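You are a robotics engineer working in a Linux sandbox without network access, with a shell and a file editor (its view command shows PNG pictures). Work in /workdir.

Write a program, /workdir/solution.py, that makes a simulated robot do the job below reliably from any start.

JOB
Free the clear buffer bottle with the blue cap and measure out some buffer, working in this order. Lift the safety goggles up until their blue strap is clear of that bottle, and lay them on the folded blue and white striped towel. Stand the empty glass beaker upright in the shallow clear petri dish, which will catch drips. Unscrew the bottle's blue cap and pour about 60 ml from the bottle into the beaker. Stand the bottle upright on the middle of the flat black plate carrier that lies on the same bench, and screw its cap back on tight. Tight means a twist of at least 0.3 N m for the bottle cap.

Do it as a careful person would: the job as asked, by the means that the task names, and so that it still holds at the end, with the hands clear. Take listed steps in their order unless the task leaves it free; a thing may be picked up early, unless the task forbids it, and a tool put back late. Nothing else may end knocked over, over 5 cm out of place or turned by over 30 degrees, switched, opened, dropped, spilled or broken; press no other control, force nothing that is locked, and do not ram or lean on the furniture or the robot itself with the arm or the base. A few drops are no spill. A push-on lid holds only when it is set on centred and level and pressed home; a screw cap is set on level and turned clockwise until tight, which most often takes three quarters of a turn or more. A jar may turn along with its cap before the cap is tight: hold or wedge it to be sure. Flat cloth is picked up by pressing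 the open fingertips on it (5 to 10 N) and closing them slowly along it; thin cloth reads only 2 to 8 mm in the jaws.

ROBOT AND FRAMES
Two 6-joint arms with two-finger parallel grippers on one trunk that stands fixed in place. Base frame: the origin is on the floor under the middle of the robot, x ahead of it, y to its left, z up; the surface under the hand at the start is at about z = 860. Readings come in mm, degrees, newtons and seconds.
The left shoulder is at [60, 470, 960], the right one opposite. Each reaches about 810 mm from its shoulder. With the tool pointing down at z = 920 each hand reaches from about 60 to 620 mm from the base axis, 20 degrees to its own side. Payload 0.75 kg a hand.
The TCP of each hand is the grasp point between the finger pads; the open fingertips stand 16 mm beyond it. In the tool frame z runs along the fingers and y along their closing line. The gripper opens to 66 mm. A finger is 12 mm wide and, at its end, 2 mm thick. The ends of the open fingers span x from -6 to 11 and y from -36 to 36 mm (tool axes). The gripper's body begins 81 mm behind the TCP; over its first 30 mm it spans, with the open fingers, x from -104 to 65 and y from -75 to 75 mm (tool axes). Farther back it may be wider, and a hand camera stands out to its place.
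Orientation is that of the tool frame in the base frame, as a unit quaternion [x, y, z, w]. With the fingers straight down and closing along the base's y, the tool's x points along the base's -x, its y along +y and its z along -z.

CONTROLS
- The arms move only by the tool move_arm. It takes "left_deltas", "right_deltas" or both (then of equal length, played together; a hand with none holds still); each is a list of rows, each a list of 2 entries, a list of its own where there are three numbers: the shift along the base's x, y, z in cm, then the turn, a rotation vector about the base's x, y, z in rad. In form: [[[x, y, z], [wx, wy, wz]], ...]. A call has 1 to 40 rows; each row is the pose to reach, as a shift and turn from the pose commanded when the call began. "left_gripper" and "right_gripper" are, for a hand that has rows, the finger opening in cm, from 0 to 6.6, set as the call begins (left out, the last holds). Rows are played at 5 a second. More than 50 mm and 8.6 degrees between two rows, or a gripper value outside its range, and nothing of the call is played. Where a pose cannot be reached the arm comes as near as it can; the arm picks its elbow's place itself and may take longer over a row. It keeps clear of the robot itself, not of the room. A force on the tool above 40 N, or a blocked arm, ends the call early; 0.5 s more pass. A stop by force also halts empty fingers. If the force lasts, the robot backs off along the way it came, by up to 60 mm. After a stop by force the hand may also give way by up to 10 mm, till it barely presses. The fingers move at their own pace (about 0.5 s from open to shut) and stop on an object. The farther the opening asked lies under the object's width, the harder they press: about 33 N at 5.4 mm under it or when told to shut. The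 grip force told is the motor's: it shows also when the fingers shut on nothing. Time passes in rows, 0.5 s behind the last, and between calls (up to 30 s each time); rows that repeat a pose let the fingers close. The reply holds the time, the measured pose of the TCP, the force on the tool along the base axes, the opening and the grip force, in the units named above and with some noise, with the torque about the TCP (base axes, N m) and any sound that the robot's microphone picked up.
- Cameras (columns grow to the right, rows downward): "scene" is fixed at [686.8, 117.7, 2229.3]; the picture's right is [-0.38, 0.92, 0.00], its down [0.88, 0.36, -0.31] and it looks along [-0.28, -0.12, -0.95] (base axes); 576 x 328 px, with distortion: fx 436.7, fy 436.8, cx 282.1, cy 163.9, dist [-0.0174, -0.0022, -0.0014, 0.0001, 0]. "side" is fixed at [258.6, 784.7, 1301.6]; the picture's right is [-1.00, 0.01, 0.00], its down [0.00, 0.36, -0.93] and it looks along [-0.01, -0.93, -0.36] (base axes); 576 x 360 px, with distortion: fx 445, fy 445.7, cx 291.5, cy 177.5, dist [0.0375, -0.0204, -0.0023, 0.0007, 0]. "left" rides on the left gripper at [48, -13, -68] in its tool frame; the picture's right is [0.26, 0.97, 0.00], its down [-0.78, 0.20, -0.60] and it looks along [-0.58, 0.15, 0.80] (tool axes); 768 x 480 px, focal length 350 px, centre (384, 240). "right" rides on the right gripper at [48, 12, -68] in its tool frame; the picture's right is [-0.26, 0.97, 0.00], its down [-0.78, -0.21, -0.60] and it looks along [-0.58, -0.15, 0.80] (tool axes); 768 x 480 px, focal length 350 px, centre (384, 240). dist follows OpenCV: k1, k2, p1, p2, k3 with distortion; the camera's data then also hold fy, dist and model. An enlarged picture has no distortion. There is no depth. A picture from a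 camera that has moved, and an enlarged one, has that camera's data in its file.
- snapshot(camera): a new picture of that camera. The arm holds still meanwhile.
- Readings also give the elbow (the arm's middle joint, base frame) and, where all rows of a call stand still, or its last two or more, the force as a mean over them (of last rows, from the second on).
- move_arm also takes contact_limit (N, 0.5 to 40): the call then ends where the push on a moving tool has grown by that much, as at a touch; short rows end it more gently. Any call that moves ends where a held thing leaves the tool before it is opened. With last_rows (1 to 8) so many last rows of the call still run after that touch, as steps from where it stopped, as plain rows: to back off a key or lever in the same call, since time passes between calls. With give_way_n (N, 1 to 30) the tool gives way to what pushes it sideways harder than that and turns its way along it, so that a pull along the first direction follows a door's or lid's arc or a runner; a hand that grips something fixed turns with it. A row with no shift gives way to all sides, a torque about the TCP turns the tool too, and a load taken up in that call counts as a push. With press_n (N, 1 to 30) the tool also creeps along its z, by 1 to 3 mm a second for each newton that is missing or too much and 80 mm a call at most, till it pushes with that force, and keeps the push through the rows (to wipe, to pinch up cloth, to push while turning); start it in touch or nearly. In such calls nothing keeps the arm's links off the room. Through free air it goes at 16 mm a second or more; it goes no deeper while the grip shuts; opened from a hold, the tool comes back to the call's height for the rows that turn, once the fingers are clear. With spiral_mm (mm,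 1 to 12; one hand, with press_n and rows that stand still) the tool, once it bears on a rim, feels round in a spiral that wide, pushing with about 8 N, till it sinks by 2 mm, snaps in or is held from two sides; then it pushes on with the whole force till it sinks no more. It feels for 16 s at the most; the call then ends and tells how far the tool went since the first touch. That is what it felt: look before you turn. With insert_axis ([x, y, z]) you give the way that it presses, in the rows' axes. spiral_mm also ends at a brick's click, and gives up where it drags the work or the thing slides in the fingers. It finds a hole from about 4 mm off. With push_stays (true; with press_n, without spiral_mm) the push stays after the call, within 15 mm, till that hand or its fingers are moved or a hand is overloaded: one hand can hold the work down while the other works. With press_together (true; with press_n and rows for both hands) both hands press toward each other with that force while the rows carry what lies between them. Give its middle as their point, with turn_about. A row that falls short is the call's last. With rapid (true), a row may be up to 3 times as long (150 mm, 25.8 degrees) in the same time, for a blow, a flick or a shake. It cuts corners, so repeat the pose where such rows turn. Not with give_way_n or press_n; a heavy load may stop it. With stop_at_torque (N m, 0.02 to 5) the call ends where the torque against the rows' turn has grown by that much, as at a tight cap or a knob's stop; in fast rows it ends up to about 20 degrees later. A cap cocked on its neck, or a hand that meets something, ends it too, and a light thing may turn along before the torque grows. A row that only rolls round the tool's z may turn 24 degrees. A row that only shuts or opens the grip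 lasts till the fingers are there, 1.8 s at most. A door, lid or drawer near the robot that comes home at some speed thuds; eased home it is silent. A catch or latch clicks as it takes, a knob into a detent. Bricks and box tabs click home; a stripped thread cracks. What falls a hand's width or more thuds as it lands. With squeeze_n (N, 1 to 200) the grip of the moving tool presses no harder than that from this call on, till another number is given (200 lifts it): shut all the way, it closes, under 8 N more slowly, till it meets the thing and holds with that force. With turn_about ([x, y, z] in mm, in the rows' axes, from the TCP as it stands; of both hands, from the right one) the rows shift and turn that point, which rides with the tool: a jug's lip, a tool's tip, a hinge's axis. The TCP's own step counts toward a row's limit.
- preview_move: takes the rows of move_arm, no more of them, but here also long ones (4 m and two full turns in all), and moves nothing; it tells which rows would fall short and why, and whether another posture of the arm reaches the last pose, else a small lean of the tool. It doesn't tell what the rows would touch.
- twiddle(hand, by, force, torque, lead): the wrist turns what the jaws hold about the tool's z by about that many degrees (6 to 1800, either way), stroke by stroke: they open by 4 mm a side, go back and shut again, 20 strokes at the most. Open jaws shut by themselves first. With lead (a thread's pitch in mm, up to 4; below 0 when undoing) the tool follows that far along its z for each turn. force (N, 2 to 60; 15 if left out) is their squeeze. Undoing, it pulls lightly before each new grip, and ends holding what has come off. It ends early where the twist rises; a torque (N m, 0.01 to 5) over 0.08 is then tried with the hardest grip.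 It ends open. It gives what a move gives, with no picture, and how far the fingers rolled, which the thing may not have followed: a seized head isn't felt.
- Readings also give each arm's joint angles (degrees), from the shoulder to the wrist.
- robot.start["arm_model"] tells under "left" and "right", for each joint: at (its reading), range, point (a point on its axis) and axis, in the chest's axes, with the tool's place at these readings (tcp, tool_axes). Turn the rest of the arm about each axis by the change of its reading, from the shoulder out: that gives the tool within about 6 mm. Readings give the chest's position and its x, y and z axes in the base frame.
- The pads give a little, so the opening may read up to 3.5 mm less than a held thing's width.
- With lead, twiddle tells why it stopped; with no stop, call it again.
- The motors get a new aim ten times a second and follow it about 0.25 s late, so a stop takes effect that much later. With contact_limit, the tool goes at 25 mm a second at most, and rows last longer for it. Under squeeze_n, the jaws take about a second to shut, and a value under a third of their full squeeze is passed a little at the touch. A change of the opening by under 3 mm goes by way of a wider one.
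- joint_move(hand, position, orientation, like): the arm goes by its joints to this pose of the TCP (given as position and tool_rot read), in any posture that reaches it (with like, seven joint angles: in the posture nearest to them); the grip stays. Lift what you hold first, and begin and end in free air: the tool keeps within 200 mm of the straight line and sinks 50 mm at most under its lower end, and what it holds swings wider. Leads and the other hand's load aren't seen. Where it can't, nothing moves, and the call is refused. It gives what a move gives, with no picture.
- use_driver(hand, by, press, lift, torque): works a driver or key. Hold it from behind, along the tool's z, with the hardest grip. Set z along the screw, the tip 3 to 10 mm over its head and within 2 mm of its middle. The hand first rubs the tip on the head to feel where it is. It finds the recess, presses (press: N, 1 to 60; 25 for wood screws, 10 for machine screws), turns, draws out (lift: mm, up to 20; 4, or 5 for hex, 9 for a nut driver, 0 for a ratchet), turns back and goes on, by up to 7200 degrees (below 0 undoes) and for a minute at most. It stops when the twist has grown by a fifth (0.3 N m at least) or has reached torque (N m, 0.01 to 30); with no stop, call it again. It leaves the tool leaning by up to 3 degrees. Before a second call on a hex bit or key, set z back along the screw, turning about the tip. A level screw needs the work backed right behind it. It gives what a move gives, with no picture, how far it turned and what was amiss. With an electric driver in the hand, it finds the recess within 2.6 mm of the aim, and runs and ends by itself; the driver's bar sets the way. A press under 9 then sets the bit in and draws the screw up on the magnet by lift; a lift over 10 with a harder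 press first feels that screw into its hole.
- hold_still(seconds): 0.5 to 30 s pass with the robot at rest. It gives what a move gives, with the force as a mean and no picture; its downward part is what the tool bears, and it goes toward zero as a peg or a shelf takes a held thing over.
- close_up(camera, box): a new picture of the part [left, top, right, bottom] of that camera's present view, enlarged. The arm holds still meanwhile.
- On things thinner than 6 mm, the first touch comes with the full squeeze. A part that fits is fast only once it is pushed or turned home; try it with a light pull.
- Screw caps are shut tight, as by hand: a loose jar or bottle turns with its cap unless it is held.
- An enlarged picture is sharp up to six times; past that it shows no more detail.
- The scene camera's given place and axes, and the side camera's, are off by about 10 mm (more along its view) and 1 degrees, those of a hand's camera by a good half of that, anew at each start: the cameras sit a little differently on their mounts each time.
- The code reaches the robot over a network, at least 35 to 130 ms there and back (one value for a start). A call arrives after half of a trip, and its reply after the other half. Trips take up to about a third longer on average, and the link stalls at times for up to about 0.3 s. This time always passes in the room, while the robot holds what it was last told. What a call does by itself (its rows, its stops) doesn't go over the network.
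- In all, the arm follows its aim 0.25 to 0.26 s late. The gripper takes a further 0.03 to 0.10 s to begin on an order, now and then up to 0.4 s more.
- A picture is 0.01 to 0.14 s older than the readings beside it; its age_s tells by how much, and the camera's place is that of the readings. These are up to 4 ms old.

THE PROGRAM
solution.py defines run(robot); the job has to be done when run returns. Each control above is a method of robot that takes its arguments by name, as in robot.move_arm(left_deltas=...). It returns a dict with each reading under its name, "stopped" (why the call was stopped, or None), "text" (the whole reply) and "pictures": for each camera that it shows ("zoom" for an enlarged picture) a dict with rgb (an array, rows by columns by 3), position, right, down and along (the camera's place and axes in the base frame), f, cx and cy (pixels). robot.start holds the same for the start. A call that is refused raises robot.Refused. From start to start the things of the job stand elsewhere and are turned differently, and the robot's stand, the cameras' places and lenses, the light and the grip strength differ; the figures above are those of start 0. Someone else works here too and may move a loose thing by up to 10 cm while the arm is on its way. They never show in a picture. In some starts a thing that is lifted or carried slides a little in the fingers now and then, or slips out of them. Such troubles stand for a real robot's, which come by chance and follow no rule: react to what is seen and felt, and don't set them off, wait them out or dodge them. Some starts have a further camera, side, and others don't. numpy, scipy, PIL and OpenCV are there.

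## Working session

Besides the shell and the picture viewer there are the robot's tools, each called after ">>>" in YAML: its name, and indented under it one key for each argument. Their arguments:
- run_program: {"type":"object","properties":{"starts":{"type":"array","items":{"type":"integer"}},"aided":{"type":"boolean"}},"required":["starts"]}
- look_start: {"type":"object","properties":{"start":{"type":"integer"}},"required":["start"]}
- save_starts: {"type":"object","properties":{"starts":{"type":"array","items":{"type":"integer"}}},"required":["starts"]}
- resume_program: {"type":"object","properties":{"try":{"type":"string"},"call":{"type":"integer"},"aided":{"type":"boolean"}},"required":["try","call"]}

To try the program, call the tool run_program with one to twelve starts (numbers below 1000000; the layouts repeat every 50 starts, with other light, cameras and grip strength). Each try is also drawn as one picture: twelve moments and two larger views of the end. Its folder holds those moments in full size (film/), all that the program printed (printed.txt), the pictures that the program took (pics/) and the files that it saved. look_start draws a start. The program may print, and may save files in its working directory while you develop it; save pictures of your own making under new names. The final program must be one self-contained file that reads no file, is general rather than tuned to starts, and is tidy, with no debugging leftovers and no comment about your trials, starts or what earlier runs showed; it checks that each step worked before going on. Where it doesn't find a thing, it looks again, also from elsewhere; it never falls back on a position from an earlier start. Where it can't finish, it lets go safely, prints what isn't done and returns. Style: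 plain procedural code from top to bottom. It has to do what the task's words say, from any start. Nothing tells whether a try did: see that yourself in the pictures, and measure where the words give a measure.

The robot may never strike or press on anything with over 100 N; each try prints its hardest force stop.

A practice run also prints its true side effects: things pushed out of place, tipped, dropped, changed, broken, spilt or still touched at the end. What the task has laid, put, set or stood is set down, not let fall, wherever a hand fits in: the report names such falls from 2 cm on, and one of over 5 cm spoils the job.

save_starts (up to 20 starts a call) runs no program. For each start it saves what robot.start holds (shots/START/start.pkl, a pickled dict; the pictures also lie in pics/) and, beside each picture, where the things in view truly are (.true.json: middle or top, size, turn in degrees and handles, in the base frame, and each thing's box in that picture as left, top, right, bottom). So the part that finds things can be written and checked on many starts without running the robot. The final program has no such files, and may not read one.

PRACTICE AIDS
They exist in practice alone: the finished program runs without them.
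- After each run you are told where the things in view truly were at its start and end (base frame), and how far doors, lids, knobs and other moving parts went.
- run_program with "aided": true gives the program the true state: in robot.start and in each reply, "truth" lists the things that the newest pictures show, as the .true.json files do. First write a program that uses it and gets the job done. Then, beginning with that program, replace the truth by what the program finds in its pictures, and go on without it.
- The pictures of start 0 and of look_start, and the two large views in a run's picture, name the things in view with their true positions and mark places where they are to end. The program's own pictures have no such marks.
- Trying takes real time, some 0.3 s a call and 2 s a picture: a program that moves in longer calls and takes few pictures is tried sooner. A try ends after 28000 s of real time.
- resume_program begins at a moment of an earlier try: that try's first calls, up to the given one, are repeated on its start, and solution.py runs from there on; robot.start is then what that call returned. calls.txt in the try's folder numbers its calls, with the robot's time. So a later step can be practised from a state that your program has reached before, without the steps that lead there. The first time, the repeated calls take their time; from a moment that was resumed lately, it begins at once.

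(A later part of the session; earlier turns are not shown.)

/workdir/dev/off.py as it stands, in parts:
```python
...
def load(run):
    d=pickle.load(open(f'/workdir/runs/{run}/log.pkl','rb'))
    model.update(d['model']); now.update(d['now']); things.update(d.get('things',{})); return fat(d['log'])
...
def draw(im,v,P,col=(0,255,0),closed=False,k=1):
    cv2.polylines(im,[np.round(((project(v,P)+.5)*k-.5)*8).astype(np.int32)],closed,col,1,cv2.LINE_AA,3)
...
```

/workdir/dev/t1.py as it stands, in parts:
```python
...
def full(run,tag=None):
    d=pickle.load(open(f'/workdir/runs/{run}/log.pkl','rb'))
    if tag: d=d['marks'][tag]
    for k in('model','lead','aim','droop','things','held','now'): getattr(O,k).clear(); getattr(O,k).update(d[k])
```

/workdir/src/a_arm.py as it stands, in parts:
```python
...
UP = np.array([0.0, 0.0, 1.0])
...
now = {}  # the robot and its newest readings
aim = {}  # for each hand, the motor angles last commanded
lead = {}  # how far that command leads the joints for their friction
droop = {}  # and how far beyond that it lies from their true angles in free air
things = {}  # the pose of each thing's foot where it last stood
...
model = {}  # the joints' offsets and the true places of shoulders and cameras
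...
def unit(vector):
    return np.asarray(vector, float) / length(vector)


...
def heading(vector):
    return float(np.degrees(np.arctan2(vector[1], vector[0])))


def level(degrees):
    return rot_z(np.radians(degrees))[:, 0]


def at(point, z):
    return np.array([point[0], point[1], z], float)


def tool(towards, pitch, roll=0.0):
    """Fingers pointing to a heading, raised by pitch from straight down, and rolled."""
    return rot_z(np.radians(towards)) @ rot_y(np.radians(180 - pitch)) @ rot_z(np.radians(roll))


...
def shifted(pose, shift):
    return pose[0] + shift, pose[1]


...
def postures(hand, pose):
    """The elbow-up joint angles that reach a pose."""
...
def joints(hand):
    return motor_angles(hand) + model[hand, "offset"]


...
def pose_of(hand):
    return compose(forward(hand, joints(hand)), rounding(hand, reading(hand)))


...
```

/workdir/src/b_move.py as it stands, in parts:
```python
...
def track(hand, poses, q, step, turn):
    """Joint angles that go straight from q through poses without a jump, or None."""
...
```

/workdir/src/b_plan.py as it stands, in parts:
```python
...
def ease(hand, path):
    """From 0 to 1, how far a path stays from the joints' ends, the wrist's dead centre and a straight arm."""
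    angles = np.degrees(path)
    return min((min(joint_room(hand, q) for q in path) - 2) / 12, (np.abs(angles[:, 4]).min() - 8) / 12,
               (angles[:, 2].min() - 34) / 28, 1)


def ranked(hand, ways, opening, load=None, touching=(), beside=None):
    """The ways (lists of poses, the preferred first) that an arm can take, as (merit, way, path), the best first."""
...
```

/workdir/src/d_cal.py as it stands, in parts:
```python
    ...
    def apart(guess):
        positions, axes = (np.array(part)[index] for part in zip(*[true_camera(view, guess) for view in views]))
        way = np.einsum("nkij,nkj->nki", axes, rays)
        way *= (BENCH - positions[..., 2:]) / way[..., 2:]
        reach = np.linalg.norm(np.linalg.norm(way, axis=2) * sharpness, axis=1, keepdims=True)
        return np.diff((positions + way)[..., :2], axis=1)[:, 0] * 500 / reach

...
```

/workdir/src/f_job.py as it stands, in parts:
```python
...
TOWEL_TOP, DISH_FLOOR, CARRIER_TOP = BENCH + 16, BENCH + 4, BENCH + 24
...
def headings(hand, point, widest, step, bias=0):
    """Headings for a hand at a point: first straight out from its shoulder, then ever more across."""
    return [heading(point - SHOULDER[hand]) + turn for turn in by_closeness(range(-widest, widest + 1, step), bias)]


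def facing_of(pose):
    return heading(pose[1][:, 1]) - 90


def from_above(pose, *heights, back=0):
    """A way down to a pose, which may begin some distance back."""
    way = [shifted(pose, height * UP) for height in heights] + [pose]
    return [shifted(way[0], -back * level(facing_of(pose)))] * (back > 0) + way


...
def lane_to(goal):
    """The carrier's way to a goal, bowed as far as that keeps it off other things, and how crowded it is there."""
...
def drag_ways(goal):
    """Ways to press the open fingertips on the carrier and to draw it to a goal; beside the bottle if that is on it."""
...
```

```bash
cd /workdir; grep -a -v -E "level|dip|stroke|cpu" runs/042_start62/debug.txt | cut -c1-200 | sed -n '24,200p' | grep -v -E "locate (goggles|towel)" | head -90
```

```text
[142] take beaker 3.9 [-0.7  0.7 -0.5 -0.2  0.2  0.1] true-model [-1.4 -2.5  0.5] tilt true 0 model 0.0
[145] locate dish 0.74 [448.17 109.19 860.  ] 0.0 ['left', 'scene'] true ([447.0, 107.0, 867.0], -12.0, 0)
[153] over [ 1.4 -1.   0.  -0.9 -1.2 -0.3] true-model [ 1.8 -5.7 -7.8] tilt true 6 model 1.5
[154] down [-1.6 -0.  -3.7  0.5  0.2  0. ] true-model [ 2.6 -5.5 -8.2] tilt true 5 model 0.5
[162] over [ 3.3 -0.8  8.7 -0.8 -1.4 -0. ] true-model [ 0.8 -4.7 -6.9] tilt true 3 model 1.6
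[164] down [ 2.4  0.4  8.2 -0.8 -0.9  0.8] true-model [ 0.6 -4.6 -6.7] tilt true 3 model 1.2
[176] retry move_beaker the beaker does not sink into the dish 
[183] locate bottle 0.92 [376.52 -48.87 860.  ] 0.0 ['scene'] true ([375.0, -50.0, 934.0], -92.0, 0)
[183] locate dish 0.92 [450.13 106.3  860.  ] 0.0 ['scene'] true None
[183] locate carrier 0.92 [ 528.47 -113.74  860.  ] 98.0 ['scene'] true ([527.0, -115.0, 884.0], 8.0, None)
[183] locate beaker 0.74 [424.16 193.4  860.  ] 0.0 ['scene'] true ([422.0, 193.0, 907.0], 3.0, 0)
[191] locate beaker 0.61 [423.98 193.86 860.  ] 0.0 ['left', 'scene'] true ([422.0, 193.0, 907.0], 3.0, 0)
[198] take beaker 3.1 [-0.4  0.8 -1.5  0.2 -0.1  0.4] true-model [-0.2 -3.1  0.5] tilt true 1 model 0.0
[202] locate dish 0.7 [450.51 106.68 860.  ] 0.0 ['left', 'scene'] true ([449.0, 105.0, 867.0], -13.0, 0)
[208] over [-0.6  0.4  3.7  0.1 -0.  -0.1] true-model [ 0.1 -3.1  0.8] tilt true 1 model 0.1
[209] down [-0.5  0.1 -0.7 -0.1  0.3  0.1] true-model [-0.8 -2.6  1. ] tilt true 1 model 0.3
[220] locate beaker 0.74 [449.8  101.92 864.  ] 0.0 ['scene'] true ([448.0, 103.0, 911.0], 1.0, 0)
[220] locate dish 0.74 [450.06 106.36 860.  ] 0.0 ['scene'] true None
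[220] placed 4.447251891089732 [('lab beaker', [448.0, 103.0, 911.0], 1.0, 0, [864.0, 959.0])]
[220] MARK move_beaker call 146
[220] locate bottle 0.88 [376.52 -48.9  860.  ] 0.0 ['scene', 'scene', 'scene'] true ([375.0, -50.0, 934.0], -92.0, 0)
[220] locate carrier 0.81 [ 528.57 -113.74  860.  ] 98.0 ['scene', 'scene', 'scene'] true ([527.0, -115.0, 884.0], 8.0, None)
[220] places [0. 0. 0.] [-24.   0.   0.] 48.0
[245] locate bottle 0.92 [376.52 -48.65 860.  ] 0.0 ['scene'] true ([375.0, -50.0, 934.0], -92.0, 0)
[253] take bottle 59.2 [ 2.4 -0.3  1.7  0.1 -0.7 -0.2] true-model [-1.2 -1.3 -0. ] tilt true 0 model 0.0
[262] locate carrier 0.92 [ 528.54 -113.67  860.  ] 98.0 ['scene'] true ([527.0, -115.0, 884.0], 8.0, None)
[272] pressed [ 0.4 -0.3  0.8  0.  -0.3  0. ] [-16.0, -13.6, 22.4] ([527.0, -115.0, 884.0], 8.0, None) 47.964506744225105 29.999999999999993 [ 34.83  31.64  79.79  10.39  39.71 -19.5 ]
[273]   leg [-0.5 -0.8  1.   0.  -0.3  0. ] [19.6, 7.5, 19.4] ([522.0, -115.0, 884.0], 8.0, None)
[274]   leg [ 0.  -1.1  1.1  0.  -0.3  0.1] [19.4, 8.1, 18.5] ([519.0, -116.0, 884.0], 8.0, None)
[275]   leg [ 1.2 -1.3  0.9 -0.1 -0.3  0. ] [17.3, 7.3, 17.0] ([517.0, -116.0, 884.0], 7.0, None)
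[276]   leg [ 0.  -1.7  0.8 -0.1 -0.1 -0.1] [19.0, 8.6, 18.4] ([512.0, -116.0, 884.0], 7.0, None)
[277]   leg [-0.8 -2.1  1.  -0.1 -0.1  0.3] [18.8, 8.6, 17.7] ([508.0, -117.0, 884.0], 7.0, None)
[278]   leg [-0.3 -2.4  0.8 -0.2 -0.   0.1] [19.0, 7.2, 17.3] ([505.0, -117.0, 884.0], 7.0, None)
[287] locate carrier 0.92 [ 506.65 -115.83  860.  ] 97.0 ['scene'] true ([505.0, -117.0, 884.0], 7.0, None)
[287] MARK make_room call 185
[289] sight bottle 0.96 [-0.46  0.08  0.  ] [377.51 -47.45 860.  ] ([377.0, -49.0, 934.0], -92.0, 0)
[359] pull [ 1.66 -0.82 13.99] [-5.1, -2.1, -7.5] cap-b [ 2.  0. 87.] 286 tilt 0 1 b [376.0, -50.0, 934.0] -91
[361] pull [ 0.52  0.7  24.51] [-2.5, -0.8, -8.0] cap-b [ 0.  1. 97.] 285 tilt 0 1 b [376.0, -50.0, 934.0] -91
[362] cap true-model [-0.7 -0.7  1. ] tilt true 1 model 1.0
[372] MARK open_bottle call 223
[372] locate beaker 0.74 [449.83 101.95 864.  ] 0.0 ['scene'] true ([448.0, 103.0, 911.0], 1.0, 0)
[383] pour (-43.35403682572447, -1) true-model [-1.2 -2.2  0. ] tilt true 0 model 0.4
[388] lip true-model [-0.7 -2.3  0.7] tilt true 60 model 60.2
[388] collar [-0.47 -0.74  0.48] 0.7609506
[403] watch [-109.19  -82.82   68.27] 89.96888104885153
[406] base 0.0 0.7160977
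[494] MARK pour_buffer call 277
[500] locate carrier 0.84 [ 506.81 -115.95  860.  ] 97.0 ['scene'] true ([505.0, -117.0, 884.0], 7.0, None)
[505] over [ 1.7  1.3  3.4 -0.3  0.1  0.1] true-model [-1.5 -2.4  0.6] tilt true 0 model 0.3
[507] down [ 1.5  1.5 -0.3  0.1  0.  -0. ] true-model [-1.3 -2.5  0.3] tilt true 0 model 0.1
[512] take bottle 58.6 [ 0.1  0.3  0.1 -0.2  0.3  0.1] true-model [-3.4 -3.9 -0. ] tilt true 0 model 0.0
[513] sight collar 0.96 [-1.63 -3.59  0.  ] [ 506.75 -118.1   884.  ] ([505.0, -118.0, 958.0], -73.0, 0)
[513] MARK stand_bottle call 290
[513] cap in hand 0.86 [ 0.4 -0.8 -2.1] 0 true-model [-2.6 -1.5 -0.7] tilt true 45 model 45.5
[524] cap in hand 0.78 [-0.5  0.   0.9] 0 true-model [-1.7 -1.5 -0.5] tilt true 1 model 1.3
[527] sight cap 0.15 [ 5.2  10.89  0.  ] [ 512.04 -104.07 1031.81] ([505.0, -117.0, 1040.0], 171.0, 1)
[527] retry close_bottle the cap is not to be seen 
[533] locate carrier 0.14 [ 506.7  -106.63  860.  ] 277.0 ['scene'] true ([505.0, -117.0, 884.0], 7.0, None)
[533] locate carrier 0.27 [ 630.27 -172.8   860.  ] 270.0 ['scene'] true ([505.0, -117.0, 884.0], 7.0, None)
[533] locate beaker 0.75 [450.47 104.7  864.  ] 0.0 ['scene'] true ([448.0, 103.0, 911.0], 1.0, 0)
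[533] locate dish 0.64 [449.68 104.64 860.  ] 0.0 ['scene'] true ([449.0, 105.0, 867.0], -13.0, 0)
[533] cap in hand 0.84 [0. 0. 0.] 1 true-model [-1.6 -2.2 -0.8] tilt true 1 model 1.2
[538] cap in hand 0.81 [0. 0. 0.] 1 true-model [-1.5 -2.2 -0.8] tilt true 1 model 1.0
[540] sight cap 0.16 [-13.61   6.93   0.  ] [ 492.43 -111.71 1043.95] ([504.0, -121.0, 1051.0], 171.0, 0)
[540] retry close_bottle the cap is not to be seen 
[546] locate carrier 0.14 [ 507.74 -107.33  860.  ] 278.0 ['scene'] true ([505.0, -117.0, 884.0], 7.0, None)
[546] locate carrier 0.25 [ 632.08 -175.71  860.  ] 91.0 ['scene'] true ([505.0, -117.0, 884.0], 7.0, None)
[546] locate beaker 0.76 [450.51 104.64 864.  ] 0.0 ['scene'] true ([448.0, 103.0, 911.0], 1.0, 0)
[546] locate dish 0.64 [449.5  104.67 860.  ] 0.0 ['scene'] true ([449.0, 105.0, 867.0], -13.0, 0)
[546] cap in hand 0.85 [-0.  0.  0.] 1 true-model [-0.9 -1.5 -0.1] tilt true 1 model 1.3
[552] cap in hand 0.83 [0. 0. 0.] 0 true-model [-1.1 -1.3 -1.3] tilt true 1 model 0.2
[554] sight cap 0.15 [ 5.81 12.9   0.  ] [ 515.16 -109.44 1046.34] ([508.0, -124.0, 1054.0], 170.0, 1)
[554] retry close_bottle the cap is not to be seen 
[560] locate carrier 0.13 [ 507.66 -107.3   860.  ] 278.0 ['scene'] true ([505.0, -117.0, 884.0], 7.0, None)
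[560] locate carrier 0.27 [ 630.29 -177.89  860.  ] 90.0 ['scene'] true ([505.0, -117.0, 884.0], 7.0, None)
[560] locate beaker 0.76 [450.69 104.79 864.  ] 0.0 ['scene'] true ([448.0, 103.0, 911.0], 1.0, 0)
[560] locate dish 0.64 [449.59 104.69 860.  ] 0.0 ['scene'] true ([449.0, 105.0, 867.0], -13.0, 0)
[560] cap in hand 0.85 [0. 0. 0.] 0 true-model [-0.9 -2.2 -0.6] tilt true 0 model 0.1
[565] cap in hand 0.82 [0. 0. 0.] 0 true-model [-2.2 -2.2 -0.3] tilt true 1 model 0.2
[568] sight cap 0.15 [4.94 9.85 0.  ] [ 514.34 -112.98 1048.85] ([508.0, -125.0, 1056.0], 171.0, 0)
[568] retry close_bottle the cap is not to be seen 
[568] Traceback (most recent call last):
  File "solution.py", line 1929, in guarded
                                   ~~~~~~~^^^
AssertionError
```

```bash
cd /workdir; cat dev/v9.py; cat > /tmp/q.py <<'EOF'
from dev.off import *
L=load('042_start62')
ims=[]
for t,v in L:
    if t=='sight':
        sh,view,foot=v; im=bgr(view); 
        for h in (0,16): draw(im,view,[foot+h*UP+21*level(a) for a in range(0,361,15)])
        ims.append(im)
print(len(ims), view['pose'][0])
cv2.imwrite('/tmp/m.png',np.vstack([np.hstack([cv2.resize(i,(500,285)) for i in ims[k:k+2]]) for k in (0,2)]))
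EOF
timeout 300 python3 /tmp/q.py
```

```text
from dev.off import *
def views(x):
    if isinstance(x,dict): return [x] if 'rgb' in x else []
    return [v for y in x for v in views(y)] if isinstance(x,(list,tuple)) else []
def mont(ims,w=560):
    cols=1680//w if len(ims)>4 else 2
    ims=[cv2.resize(i,(w,int(w*.6)),interpolation=cv2.INTER_AREA) for i in ims]; ims+=[0*ims[0]]*(-len(ims)%cols)
    cv2.imwrite('/tmp/m.png',np.vstack([np.hstack(ims[k:k+cols]) for k in range(0,len(ims),cols)]))
if __name__=='__main__':
    L=load(sys.argv[1]); ims=[bgr(v) for t,x in L if t in sys.argv[2].split(',') for v in views(x)]
    mont([ims[i] for i in eval(sys.argv[3])] if len(sys.argv)>3 else ims,int(sys.argv[4]) if len(sys.argv)>4 else 560)
6 [ 544.92 -296.19 1878.56]
```

View /tmp/m.png

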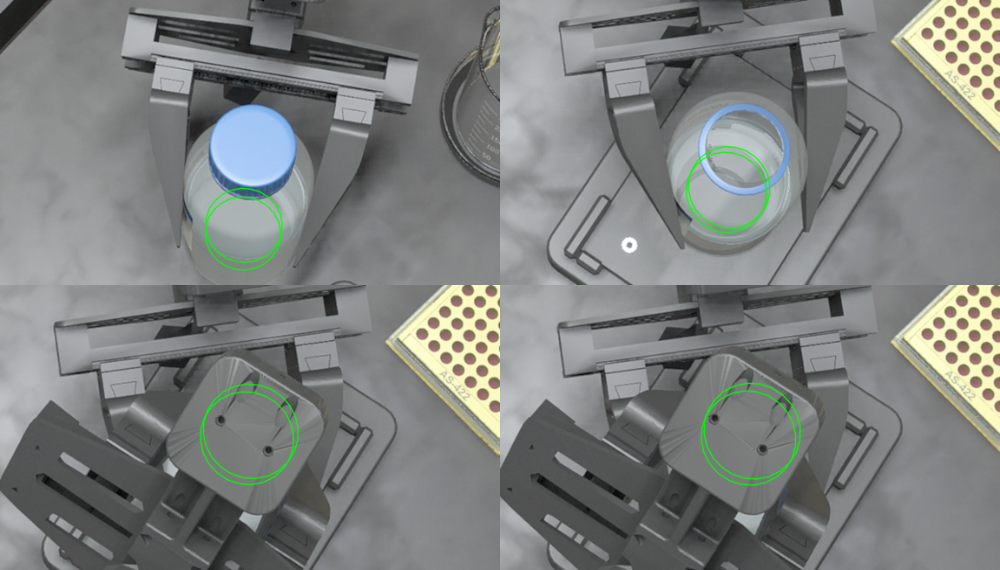

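```bash
cd /workdir; for d in runs/03[4-9]* runs/04*; do s=$(grep -a -E "sight cap" $d/debug.txt 2>/dev/null | head -1 | cut -d']' -f2 ); n=$(grep -a -c "over neck" $d/debug.txt 2>/dev/null); [ -n "$s" ] && echo "$d n=$n $s] $(grep -a -E "over neck" $d/debug.txt | sed 's/.*cap-b//; s/\].*/]/' | tr '\n' ' ' | cut -c1-100)"; done; cat > /tmp/q.py <<'EOF'
import json,glob,numpy as np
P=[]
for f in glob.glob('/workdir/shots/*/pics/*scene.json'):
    d=json.load(open(f)); P.append([int(f.split('/')[3])]+list(d.get('position',d.get('pos'))))
P=np.array(sorted(P)).round().astype(int); print(' | '.join(' '.join(map(str,p)) for p in P))
EOF
python3 /tmp/q.py
```

```text
runs/034_start7 n=1  sight cap 0.88 [0.29 0.27 0.  ]  [ 0.  0. 84.] 
runs/035_start5 n=1  sight cap 0.93 [-0.13 -0.87  0.  ]  [ 0.  0. 87.] 
runs/039_start38 n=4  sight cap 0.82 [ 1.06 -1.61  0.  ]  [-2.  0. 84.]  [-3.  1. 85.]  [-3. -1. 85.]  [ 0.  1. 85.] 
runs/040_start101 n=4  sight cap 0.71 [1.05 0.32 0.  ]  [-2.  1. 83.]  [-1.  0. 82.]  [-2.  0. 88.]  [-2.  2. 82.] 
runs/040_start53 n=3  sight cap 0.9 [ 0.38 -1.18  0.  ]  [-1.  2. 82.]  [ 0. -1. 81.]  [ 1. -2. 86.] 
runs/040_start54 n=2  sight cap 0.66 [0.79 0.51 0.  ]  [ 1. -2. 86.]  [ 2. -3. 86.] 
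runs/040_start59 n=1  sight cap 0.89 [-0.56  0.61  0.  ]  [-2.  1. 86.] 
runs/040_start72 n=2  sight cap 0.9 [ 1.85 -2.13  0.  ]  [-1.  1. 84.]  [ 1.  0. 85.] 
runs/040_start85 n=2  sight cap 0.48 [0.59 0.95 0.  ]  [-1. -1. 86.]  [ 0.  1. 84.] 
runs/042_start110 n=1  sight cap 0.89 [-0.6   1.06  0.  ]  [ 1. -1. 83.] 
runs/042_start126 n=1  sight cap 0.87 [0.12 1.38 0.  ]  [ 0.  0. 85.] 
runs/042_start135 n=2  sight cap 0.42 [-0.18 -1.05  0.  ]  [-1.  2. 84.]  [ 0. -1. 82.] 
runs/042_start54 n=7  sight cap 0.52 [1.25 0.91 0.  ]  [-2.  0. 84.]  [-1. -1. 86.]  [-1. -1. 86.]  [ 2. -3. 83.]  [-2. -1. 83.]  [ 2. -1. 85.]  [ 3.  0. 
runs/042_start62 n=0  sight cap 0.15 [ 5.2  10.89  0.  ] 
runs/042_start72 n=2  sight cap 0.9 [ 1.17 -2.71  0.  ]  [-1.  1. 87.]  [ 0.  0. 89.] 
runs/042_start78 n=2  sight cap 0.8 [0.59 0.95 0.  ]  [-1.  3. 85.]  [-1.  0. 84.] 
runs/042_start86 n=1  sight cap 0.91 [-0.48 -0.17  0.  ]  [ 0.  3. 84.] 
0 687 118 2229 | 1 192 -363 1879 | 2 585 -110 1914 | 3 668 -108 1943 | 4 530 -58 1919 | 5 570 -128 1916 | 6 437 81 2283 | 7 588 69 1902 | 8 664 -150 1875 | 9 574 128 1899 | 10 666 1 2237 | 11 241 -398 1865 | 12 457 -152 1902 | 13 571 -184 1916 | 14 415 245 1927 | 15 484 264 1858 | 16 422 256 1910 | 17 377 344 2206 | 18 642 -173 1894 | 19 568 -67 1898 | 20 604 203 1902 | 21 565 164 1902 | 22 581 132 1895 | 23 495 -154 1922 | 24 413 -180 1936 | 25 440 196 2267 | 26 451 -149 1901 | 27 691 -28 1904 | 28 513 -369 1883 | 29 646 -178 1901 | 30 472 -402 2246 | 31 557 -231 1838 | 32 565 -19 1888 | 33 619 -112 1887 | 34 277 0 1926 | 35 584 -194 1883 | 36 671 -329 2251 | 37 491 -102 1952 | 38 330 -103 1964 | 39 276 -116 1945
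```

```bash
cd /workdir; sed -n '280,306p' runs/042_start62/calls.txt | cut -c1-260; cat > /tmp/q.py <<'EOF'
from dev.t1 import *
for tag in ('make_room','open_bottle','pour_buffer','stand_bottle',None):
    full('042_start62',tag)
    print(tag,pose_of('left')[0],'aim-q',np.degrees(aim['left']-joints('left')+model['left','offset']),'droop',np.degrees(droop['left']+model['left','offset']),'lead',np.degrees(lead['left']),now['left_force'])
EOF
python3 /tmp/q.py
```

```text
280 499.7 s close_up
281 502.4 s move_arm
282 503.6 s move_arm
283 505.2 s move_arm
284 506.6 s move_arm
285 507.5 s move_arm
286 508.9 s move_arm
287 511.0 s hold_still
288 512.3 s move_arm
289 513.3 s move_arm
290 513.4 s close_up
291 513.4 s snapshot
292 523.2 s move_arm
293 524.5 s move_arm
294 524.6 s snapshot
295 526.9 s move_arm
296 527.0 s close_up
297 529.1 s hold_still
298 530.1 s move_arm
299 531.6 s move_arm
300 532.6 s move_arm
301 532.7 s close_up
302 532.8 s close_up
303 532.9 s close_up
304 533.5 s close_up
305 534.7 s close_up
306 534.8 s close_up
make_room [386.17 -61.94 936.57] aim-q [-0.03 -1.46 -0.01 -0.4  -0.23  0.24] droop [-0.13 -1.46  0.09 -0.4  -0.63  0.04] lead [0. 0. 0. 0. 0. 0.] [-0.6, 0.7, -0.6]
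open_bottle [385.33 -63.22 936.37] aim-q [-0.03 -0.87  0.5  -0.09 -0.16 -0.06] droop [-0.13 -1.46  0.09 -0.4  -0.63  0.04] lead [0. 0. 0. 0. 0. 0.] [0.2, -1.3, 4.0]
pour_buffer [542.81 178.58 983.43] aim-q [ 0.32 -0.37 -0.84  0.65 -0.5  -0.78] droop [ 0.12 -1.42 -0.42  0.5  -0.3  -0.58] lead [ 0.2   1.05 -0.42  0.15 -0.2  -0.2 ] [-13.1, 4.3, 2.6]
stand_bottle [ 519.62 -127.88  963.63] aim-q [-0.03 -1.08 -0.08 -0.43  0.09  0.21] droop [-0.02 -2.04 -0.43 -0.18  0.2   0.31] lead [0. 0. 0. 0. 0. 0.] [2.3, -4.1, 1.4]
None [ 521.11 -131.58  975.4 ] aim-q [-0.02 -2.04 -0.03  2.62  0.2  -2.59] droop [-0.02 -2.04 -0.43 -0.18  0.2   0.31] lead [0. 0. 0. 0. 0. 0.] [-7.5, 10.0, 1.0]
```

```bash
cd /workdir; grep -a -A200 "MARK move_beaker" runs/042_start101/debug.txt | grep -a -v -E "cpu|locate (goggles|towel|beaker|dish)" | cut -c1-220 | head -60
```

```text
[168] MARK move_beaker call 103
[168] locate bottle 0.89 [377.   102.53 860.  ] 0.0 ['scene', 'scene', 'scene'] true ([382.0, 102.0, 934.0], -96.0, 0)
[168] locate carrier 0.84 [581.18  -4.4  860.  ] 3.0 ['scene', 'scene', 'scene'] true ([586.0, -4.0, 884.0], -87.0, None)
[168] places [  0. -15.   0.] [-48. -36.   0.] 56.49454944047231
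[194] locate bottle 0.93 [376.99 102.58 860.  ] 0.0 ['scene'] true ([382.0, 102.0, 934.0], -96.0, 0)
[202] take bottle 59.3 [-0.9  0.9 -0.3 -0.  -0.1  0.3] true-model [ 5.1 -0.5  0. ] tilt true 0 model 0.0
[209] over [ 0.   0.9  3.6 -0.  -0.  -0. ] true-model [ 6.   0.5 -0.6] tilt true 0 model 0.0
[210] down [-0.4  1.2  0.1  0.3 -0.1 -0.1] true-model [ 5.4  0.2 -0.1] tilt true 0 model 0.3
[217] take bottle 59.2 [ 0.5  0.4  0.1 -0.1 -0.1  0.3] true-model [ 4.8 -0.6 -0. ] tilt true 0 model 0.0
[225] locate carrier 0.92 [580.99  -4.19 860.  ] 3.0 ['scene'] true ([586.0, -4.0, 884.0], -87.0, None)
[235] pressed [-2.4 -0.5  0.6 -0.2 -0.   0.3] [-19.4, -12.0, 20.1] ([586.0, -4.0, 884.0], -87.0, None) 71.99601321927315 50.0 [ 33.72  51.83  51.91  44.37  42.96 -62.81]
[236]   leg [-1.6 -1.9  0.8 -0.3  0.   0.3] [15.4, 9.7, 18.0] ([586.0, -5.0, 884.0], -87.0, None)
[237]   leg [-1.8 -2.7  1.1 -0.6  0.2  0.5] [14.5, 9.1, 15.9] ([586.0, -5.0, 884.0], -87.0, None)
[238]   leg [-2.6 -2.4  0.9 -0.5  0.1  0.4] [14.3, 8.4, 16.2] ([586.0, -5.0, 884.0], -87.0, None)
[240]   leg [-3.  -2.5  0.1 -1.1 -1.2  1.4] [11.9, 8.0, 15.4] ([586.0, -5.0, 884.0], -87.0, None)
[241]   leg [-2.3 -3.3 -0.2 -1.3 -1.7  1.6] [12.5, 9.1, 14.8] ([586.0, -5.0, 884.0], -87.0, None)
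[242]   leg [-2.5 -4.2 -3.9 -1.4 -1.2  1.4] [13.2, 8.2, 13.6] ([586.0, -5.0, 884.0], -87.0, None)
[252] locate carrier 0.15 [547.72 -29.78 860.  ] 87.0 ['scene'] true ([586.0, -5.0, 884.0], -87.0, None)
[252] locate carrier 0.84 [580.77  -5.01 860.  ] 3.0 ['scene'] true ([586.0, -5.0, 884.0], -87.0, None)
[262] locate carrier 0.92 [580.52  -4.79 860.  ] 3.0 ['scene'] true ([586.0, -5.0, 884.0], -87.0, None)
[272] pressed [-0.1  0.6  0.9 -0.2 -0.  -0.1] [6.3, 6.1, 21.1] ([586.0, -5.0, 884.0], -87.0, None) 71.98834717322876 50.0 [ 33.72  52.13  51.21  43.67  42.96 -61.91]
[274]   leg [-0.2 -0.6  0.5 -0.6  0.1  0.1] [20.1, 13.0, 23.2] ([586.0, -5.0, 884.0], -87.0, None)
[275]   leg [-0.4 -0.2  0.8 -0.6  0.1  0.3] [18.2, 10.5, 24.2] ([586.0, -5.0, 884.0], -87.0, None)
[276]   leg [-0.3  0.   0.8 -0.7  0.1  0.4] [17.1, 11.3, 23.5] ([586.0, -5.0, 884.0], -87.0, None)
[278]   leg [ 0.1 -0.5  0.9 -0.9  0.2 -0.2] [16.9, 9.6, 23.5] ([586.0, -5.0, 884.0], -87.0, None)
[279]   leg [ 0.5 -1.  -0.8 -1.7 -2.3  2. ] [16.3, 10.0, 20.7] ([586.0, -5.0, 884.0], -87.0, None)
[280]   leg [ 0.4 -3.7 -4.5 -1.9 -1.7  1.5] [10.9, 5.2, 20.0] ([585.0, -5.0, 884.0], -87.0, None)
[290] locate carrier 0.15 [547.73 -29.78 860.  ] 87.0 ['scene'] true ([586.0, -5.0, 884.0], -87.0, None)
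[290] locate carrier 0.84 [580.7   -4.98 860.  ] 3.0 ['scene'] true ([586.0, -5.0, 884.0], -87.0, None)
[300] locate carrier 0.92 [580.49  -4.66 860.  ] 3.0 ['scene'] true ([586.0, -5.0, 884.0], -87.0, None)
[311] pressed [-0.2 -1.   0.6 -0.3  0.  -0.4] [-4.2, -1.2, 21.9] ([586.0, -5.0, 884.0], -87.0, None) 71.99143001128286 50.0 [ 33.72  51.83  51.71  43.67  42.76 -61.91]
[312]   leg [ 2.1 -1.3  0.6 -0.3  0.  -0.1] [21.3, 13.7, 26.5] ([586.0, -5.0, 884.0], -87.0, None)
[313]   leg [ 0.7 -1.1  0.7 -0.7  0.1 -0.2] [19.8, 12.3, 26.2] ([585.0, -5.0, 884.0], -87.0, None)
[315]   leg [ 2.6 -1.7  0.7 -0.5  0.1 -0.2] [19.0, 11.8, 25.2] ([585.0, -5.0, 884.0], -87.0, None)
[316]   leg [ 1.  -0.   0.7 -0.2 -0.  -0. ] [18.2, 10.3, 25.3] ([585.0, -5.0, 884.0], -87.0, None)
[318]   leg [ 2.4 -2.  -1.1 -1.7 -2.4  1.9] [16.4, 10.8, 23.5] ([585.0, -5.0, 884.0], -87.0, None)
[319]   leg [ 1.5 -2.7 -3.2 -0.7 -0.1 -0. ] [15.4, 6.9, 21.7] ([585.0, -5.0, 884.0], -87.0, None)
[329] locate carrier 0.15 [548.1  -29.51 860.  ] 87.0 ['scene'] true ([585.0, -5.0, 884.0], -87.0, None)
[329] locate carrier 0.84 [580.66  -4.85 860.  ] 3.0 ['scene'] true ([585.0, -5.0, 884.0], -87.0, None)
[339] locate carrier 0.92 [580.52  -4.59 860.  ] 3.0 ['scene'] true ([585.0, -5.0, 884.0], -87.0, None)
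[349] pressed [ 1.  -0.6  0.4 -0.2 -0.  -0. ] [-2.6, -1.0, 21.7] ([585.0, -5.0, 884.0], -87.0, None) 71.99675803589602 50.0 [ 33.62  52.23  51.01  43.87  43.16 -62.11]
[351]   leg [ 0.7 -0.3  0.5 -0.3  0.  -0.1] [21.2, 13.6, 27.3] ([585.0, -5.0, 884.0], -87.0, None)
[352]   leg [ 0.7 -0.3  0.6 -0.5  0.1  0.1] [20.3, 13.6, 26.5] ([585.0, -5.0, 884.0], -87.0, None)
[354]   leg [ 0.8 -0.6  0.6 -0.6  0.1  0.1] [18.9, 12.2, 26.0] ([585.0, -5.0, 884.0], -87.0, None)
[355]   leg [ 0.7 -1.   0.7 -0.1 -0.1  0.3] [17.3, 11.2, 26.1] ([585.0, -5.0, 884.0], -87.0, None)
[356]   leg [ 0.2 -0.2 -1.1 -1.6 -2.6  2.2] [16.9, 10.4, 23.2] ([585.0, -5.0, 884.0], -87.0, None)
[358]   leg [ 0.9 -2.4 -3.3 -0.7 -0.2  0.4] [8.6, 5.0, 22.9] ([585.0, -4.0, 884.0], -87.0, None)
[368] locate carrier 0.15 [548.57 -29.   860.  ] 87.0 ['scene'] true ([586.0, -4.0, 884.0], -87.0, None)
[368] locate carrier 0.84 [580.73  -4.19 860.  ] 3.0 ['scene'] true ([586.0, -4.0, 884.0], -87.0, None)
[378] locate carrier 0.92 [580.49  -3.81 860.  ] 3.0 ['scene'] true ([586.0, -4.0, 884.0], -87.0, None)
[388] STOP move_arm stopped in row 2 (right hand): the force on the tool passed its limit at 40 N (the readings are from after the stop); the commanded pose is now the measured one
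[388] retry make_room the right arm was stopped in row 2 (right hand): the force on the tool passed its limit at 40 N (the readings are from after the stop); the commanded pose is now the measured one 
[404] locate carrier 0.92 [580.5   -3.85 860.  ] 3.0 ['scene'] true ([586.0, -4.0, 884.0], -87.0, None)
[424] locate bottle 0.88 [376.05  88.72 860.  ] 0.0 ['scene', 'scene', 'scene'] true ([381.0, 88.0, 934.0], -98.0, 0)
[424] locate carrier 0.84 [580.67  -4.13 860.  ] 3.0 ['scene', 'scene', 'scene'] true ([586.0, -4.0, 884.0], -87.0, None)
[424] places [0. 0. 0.] [-48. -36.   0.] 56.57327023735273
[443] locate bottle 0.93 [375.97  88.73 860.  ] 0.0 ['scene'] true ([381.0, 88.0, 934.0], -98.0, 0)
[451] take bottle 59.4 [-1.1  0.   1.2 -0.4 -0.6 -0.3] true-model [ 5.7 -0.2  0. ] tilt true 0 model 0.0
[460] locate carrier 0.92 [580.49  -3.74 860.  ] 3.0 ['scene'] true ([586.0, -4.0, 884.0], -87.0, None)
[470] pressed [ 0.5 -1.3  1.  -0.2 -0.1 -0.4] [6.3, 4.1, 17.2] ([586.0, -4.0, 884.0], -87.0, None) 72.04254610384595 50.0 [ 33.72  52.03  51.41  43.77  42.76 -61.91]
```

```bash
cd /workdir; for s in 54 72 78 86 110 126 135; do echo == $s; grep -a -E "pressed|leg" runs/042_start$s/debug.txt | awk '/pressed/{print; n=0} /leg/{n++; if(n==1||n==6)print}' | sed 's/None//; s/\.0,/,/g; s/\([0-9]\.[0-9][0-9]\)[0-9]*/\1/g' | cut -c1-190; done
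```

```text
== 54
[225] pressed [ 0.6 -2.2  0.8 -0.1 -0.1 -0.6] [-20.2, -10.8, 22.3] ([629, -216, 884.0], -109, ) 23.77 40.00 [23.86 34.86 78.81 -0.68 26.63  1.03]
[228]   leg [ 0.8  0.2  0.9 -0.1 -0.2 -0.4] [-18.9, -16.6, 21.7] ([636, -169, 884.0], -109, )
[240]   leg [-0.9  0.3  1.1 -0.  -0.3  0.6] [19.5, 12.1, 19.9] ([524, -24, 884.0], -109, )
== 72
[239] pressed [ 0.2 -1.4  0.8  0.3  0.1 -0.5] [-4.3, -2.8, 25.6] ([595, -315, 884.0], 151, ) 77.12 40.00 [  1.88  36.85  74.8   44.    63.89 -93.25]
[242]   leg [ 0.4 -4.6  1.2 -0.5  0.2 -0.7] [16.3, -7.3, 20.8] ([580, -284, 884.0], 151, )
[255]   leg [ 2.3 -3.9  1.1  0.2  0.1 -0.8] [-11.5, -16, 25.9] ([500, -113, 884.0], 153, )
[665] pressed [ 0.2 -1.   1.5 -0.  -0.5  0.6] [-11.2, -5.9, 26.8] ([500, -113, 884.0], 153, ) 87.45 40.00 [ 22.18  28.15  90.1   46.9   52.99 -92.45]
[668]   leg [-0.6  2.3  1.4 -0.1 -0.7  1.2] [-18.4, 2.3, 23.8] ([514, -141, 884.0], 153, )
[680]   leg [-1.4  5.3  1.4  0.  -0.9  1.9] [-22.6, 9.6, 23.5] ([588, -297, 884.0], 153, )
== 78
[225] pressed [-0.1  0.9  1.3  0.  -0.2  0.1] [9.4, 2.8, 29.3] ([641, -276, 884.0], 109, ) 38.25 29.99 [ 14.68  38.25  66.83  15.71  47.56 -31.61]
[228]   leg [ 0.7 -1.6  1.2 -0.2 -0.1  0. ] [21.1, -0.5, 21.2] ([621, -251, 884.0], 110, )
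[240]   leg [-0.7  0.2  1.  -0.  -0.2  0.4] [12.8, 1.4, 19.6] ([514, -112, 884.0], 111, )
[638] pressed [-0.8 -0.2  1.4 -0.   0.2  0.1] [-3.5, -0.2, 30.5] ([514, -112, 884.0], 111, ) 8.37 40.00 [ 48.48  23.05  97.53 -45.79  35.56  72.69]
[640]   leg [-1.8  1.1  1.6 -0.1  0.5  0.1] [0.7, 12.9, 18.2] ([533, -137, 884.0], 111, )
[651]   leg [ 0.   1.   1.4 -0.2  0.4  0.5] [-17.6, 0.8, 24.6] ([634, -264, 884.0], 112, )
== 86
[226] pressed [ 1.  -2.1  1.  -0.1 -0.2 -0.2] [-11.3, -8.5, 21.6] ([600, -154, 884.0], -19, ) 34.55 29.99 [29.09 40.01 64.12  3.37 45.84 -7.09]
[228]   leg [ 2.  -1.3  1.  -0.2 -0.2 -0.2] [-18.7, -17.2, 20.0] ([604, -134, 884.0], -19, )
[236]   leg [-0.2  1.8  0.9  0.1 -0.6  0.6] [23.2, 11.2, 19.2] ([555, -68, 884.0], -18, )
[676] pressed [-0.1  0.7  1.1 -0.3 -0.1  0.3] [5.6, 5.2, 14.0] ([556, -68, 884.0], -18, ) 64.87 40.00 [ 28.49  32.81  81.12  37.67  38.44 -61.09]
[677]   leg [-3.4  2.7  1.1 -0.3 -0.1  0.9] [-25.2, -2.7, 23.9] ([568, -74, 884.0], -17, )
[685]   leg [ 1.2 -1.4  1.4 -0.8 -0.4  0.4] [15.5, 13, 16.9] ([596, -147, 884.0], -18, )
== 110
[212] pressed [ 0.2 -0.8  0.5  0.1 -0.2 -0.4] [-11.5, -5.8, 22.5] ([572, -246, 884.0], 111, ) 40.90 29.99 [ 19.58  27.35  86.6   16.21  38.5  -31.33]
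[214]   leg [ 2.2 -5.2  0.6  0.1 -0.4 -0.9] [18.2, -0.4, 18.7] ([558, -233, 884.0], 111, )
[224]   leg [ 0.8 -3.9  0.7 -0.  -0.2 -0.2] [13.6, 1.1, 18.5] ([474, -146, 884.0], 113, )
[625] pressed [-0.1 -1.   1.1 -0.1 -0.1 -0.2] [-14.6, -14.4, 24.4] ([475, -145, 884.0], 113, ) 10.75 40.00 [ 48.68  14.45 112.3  -52.39  30.4   78.97]
[627]   leg [-1.9  4.   1.   0.1 -0.3  0.7] [-3.5, 13.1, 25.8] ([488, -154, 884.0], 113, )
[636]   leg [-0.3  1.8  0.8  0.1 -0.3  0.5] [-17.9, -0.3, 23.4] ([565, -232, 884.0], 114, )
== 126
[228] pressed [ 0.5 -1.9  0.6 -0.2 -0.1 -0. ] [-21.1, -11.5, 22.9] ([610, -209, 884.0], -130, ) 42.13 20.00 [ 23.21  44.34  54.31   7.03  62.78 -21.15]
[230]   leg [-0.6 -0.2  0.7 -0.1 -0.   0.1] [19.4, 2.9, 21.6] ([595, -189, 884.0], -130, )
[240]   leg [ 0.9 -2.3  0.7 -0.2  0.   0.3] [15.3, 1.9, 19.3] ([518, -102, 884.0], -129, )
== 135
[229] pressed [-0.3  0.5  0.6  0.  -0.1  0.6] [-13.9, -2.9, 15.6] ([653, -260, 884.0], -129, ) 28.67 29.99 [ 18.08  39.56  64.66   7.44  46.19 -14.99]
[231]   leg [ 1.9 -3.1  1.  -0.2  0.1  0.5] [20, 0.5, 18.4] ([632, -240, 884.0], -129, )
[243]   leg [ 0.3 -3.4  0.8 -0.3  0.3  0.3] [13.8, 2.4, 16.2] ([517, -124, 884.0], -129, )
[645] pressed [0.1 0.1 1.  0.  0.3 0.2] [-9.5, -12.7, 25.8] ([517, -124, 884.0], -129, ) -21.42 40.00 [ 55.18  38.46  70.76 -42.96  66.49  92.61]
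[647]   leg [-3.7  2.1  1.1  0.3  0.6  0.3] [1.4, 13, 19.1] ([535, -143, 884.0], -128, )
[658]   leg [-0.7  5.2  1.   0.2 -0.1  1.2] [-8.6, 1.8, 26.6] ([646, -243, 884.0], -125, )
```

```bash
cd /workdir; cat > /tmp/q.py <<'EOF'
from dev.t1 import *
O.true_place=lambda n:0
full('042_start54','leave_bottle')
for n,(p,R) in things.items(): print(n,p,round(heading(R[:,0])))
back=now['carrier home']-things['carrier'][0]; goal=things['carrier'][0]+back-10*unit(back); print(back, lane_to(goal)[0]-things['carrier'][0])
import time; t=time.time()
ways=list(drag_ways(goal)); print(len(ways),time.time()-t)
n=0
for way in ways:
    for q in postures('right',way[0]):
        path=q[4]>0 and track('right',way,q,25,10)
        if path and n<40: n+=1; print((way[2][0]-things['carrier'][0])[:2].round(),round(facing_of(way[0])),round(np.degrees(np.arccos(-way[2][1][2,2]))),round(ease('right',path),2),why('right',path,66,('bottle',None),['carrier']))
EOF
timeout 300 python3 /tmp/q.py
```

```text
bottle [525.79 -24.1  884.  ] 0
dish [534.07 257.08 860.  ] 0
beaker [533.3  253.59 864.  ] 0
carrier [526.97 -22.   860.  ] -18
goggles [ 431.36 -181.51  876.  ] -13
towel [ 427. -186.  860.] -13
[ 105.11 -192.25    0.  ] [[  39.65  -18.04    0.  ]
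 [  73.16  -39.44    0.  ]
 [  96.02  -66.66    0.  ]
 [ 106.6  -100.6     0.  ]
 [ 106.53 -140.35    0.  ]
 [ 100.31 -183.47    0.  ]]
8 0.3720970153808594
[-41.  12.] -6 50 0.77 [('goggles', -12), ('goggles', -6), ('goggles', -2)]
[-41.  13.] -16 50 0.23 [('goggles', -12), ('goggles', -6), ('goggles', -2)]
[-47.  14.] 4 40 0.81 [('goggles', -1), ('goggles', 5), ('goggles', 10)]
[-50.  13.] 4 50 1 [('goggles', -12), ('goggles', -12), ('goggles', -6)]
[-47.  14.] -6 40 0.47 [('goggles', -1), ('goggles', 5), ('goggles', 11)]
[-50.  15.] -6 50 0.81 [('goggles', -12), ('goggles', -11), ('goggles', -6)]
[-50.  16.] -16 50 0.27 [('goggles', -12), ('goggles', -7), ('goggles', -6)]
[-58.  19.] -16 50 0.31 [('goggles', -16), ('goggles', -12), ('goggles', 0)]
```

```bash
cd /workdir; cat dev/ed.py; cat > /tmp/q.py <<'EOF'
from dev.t1 import *
O.true_place=lambda n:0
full('042_start54','leave_bottle')
back=now['carrier home']-things['carrier'][0]; goal=things['carrier'][0]+back-10*unit(back)
def drag_ways(goal,opening,legs=6):
    middle, axes = things["carrier"]
    shifts, loaded = (lane_to(goal)[0] - middle)[:legs], apart("bottle", "carrier") < 40
    places = [axes @ [x, y, 0] for x, y in itertools.product(range(-54, 55, 9), range(-36, 37, 9))] if loaded else [0 * UP]
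    for offset in sorted(places, key=lambda offset: -offset @ shifts[-1]):
        for towards, pitch in itertools.product(headings("right", middle + shifts[legs//2-1], 80, 10), (30, 40, 20)):
            tips = np.array([offset + side * (opening/2+1) * level(towards + 90) for side in (-1, 1)])
            if (np.abs(tips @ axes)[:, :2] < [60, 40]).all() and not (loaded and np.linalg.norm(tips, axis=1).min() < 44):
                hand_axes = tool(towards, pitch)
                start = at(middle + offset, CARRIER_TOP) - hand_axes @ [8, 0, 16], hand_axes
                way = from_above(start, 50, back=70)
                if not loaded or ranked("right", [way], opening, None, ["carrier"]):
                    yield way + [shifted(start, shift) for shift in [*shifts, shifts[-1] + 50 * UP]]
import time
for op in (66,44,24):
  for legs in (6,3):
    t=time.time(); ways=list(drag_ways(goal,op,legs)); E=ranked('right',ways,op,('bottle',None),['carrier']); print(op,legs,len(ways),len(E),round(time.time()-t,1))
    for m,way,path in E[:4]: print('   ',round(m,2),(way[2][0]-things['carrier'][0])[:2].round(),round(facing_of(way[0])),round(np.degrees(np.arccos(-way[2][1][2,2]))),round(ease('right',path),2),why('right',path,op,('bottle',None),['carrier']))
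EOF
timeout 500 python3 /tmp/q.py
```

```text
class Ed:
    def __init__(s,f): s.f=f; s.s=open(f).read()
    def rep(s,a,b):
        assert a in s.s,a
        s.s=s.s.replace(a,b,1); return s
    def between(s,a,b,new):
        i=s.s.index(a); j=s.s.index(b,i) if b else len(s.s)
        s.s=s.s[:i]+new+s.s[j:]; return s
    def save(s): open(s.f,'w').write(s.s)
66 6 2 0 0.3
66 3 3 3 0.3
    0.39 [-47.  14.] 0 40 0.58 [('goggles', 9), ('goggles', 14), ('goggles', 14)]
    0.19 [-55.  17.] -10 40 0.26 [('goggles', 8), ('goggles', 14), ('goggles', 14)]
    0.14 [-47.  15.] -10 40 0.16 [('goggles', 11), ('goggles', 14), ('goggles', 17)]
44 6 12 0 0.4
44 3 11 6 0.4
    0.31 [-58.   9.] -10 40 0.45 [('goggles', 10), ('goggles', 14), ('goggles', 14)]
    0.29 [-50.   6.] -10 40 0.37 [('goggles', 13), ('goggles', 14), ('goggles', 14)]
    0.19 [-50.   5.] 0 40 0.73 [('goggles', 5), ('goggles', 10), ('goggles', 14)]
    0.18 [-55.  17.] -10 40 0.26 [('goggles', 14), ('goggles', 17), ('goggles', 18)]
24 6 38 2 1.1
    0.24 [ 29. -52.] 54 40 0.55 [('goggles', 5), ('goggles', 11), ('goggles', 15)]
    0.23 [ 30. -52.] 64 40 0.24 [('goggles', 11), ('goggles', 13), ('goggles', 15)]
24 3 36 21 1.0
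    0.43 [-52.  -3.] -10 40 0.54 [('goggles', 12), ('goggles', 14), ('goggles', 14)]
    0.42 [-56.  17.] 0 40 0.65 [('goggles', 14), ('goggles', 15), ('goggles', 16)]
    0.32 [-53.  25.] 0 40 0.49 [('goggles', 20), ('goggles', 22), ('carrier', 23)]
    0.31 [-61.   0.] -10 40 0.62 [('goggles', 10), ('goggles', 13), ('goggles', 14)]
```

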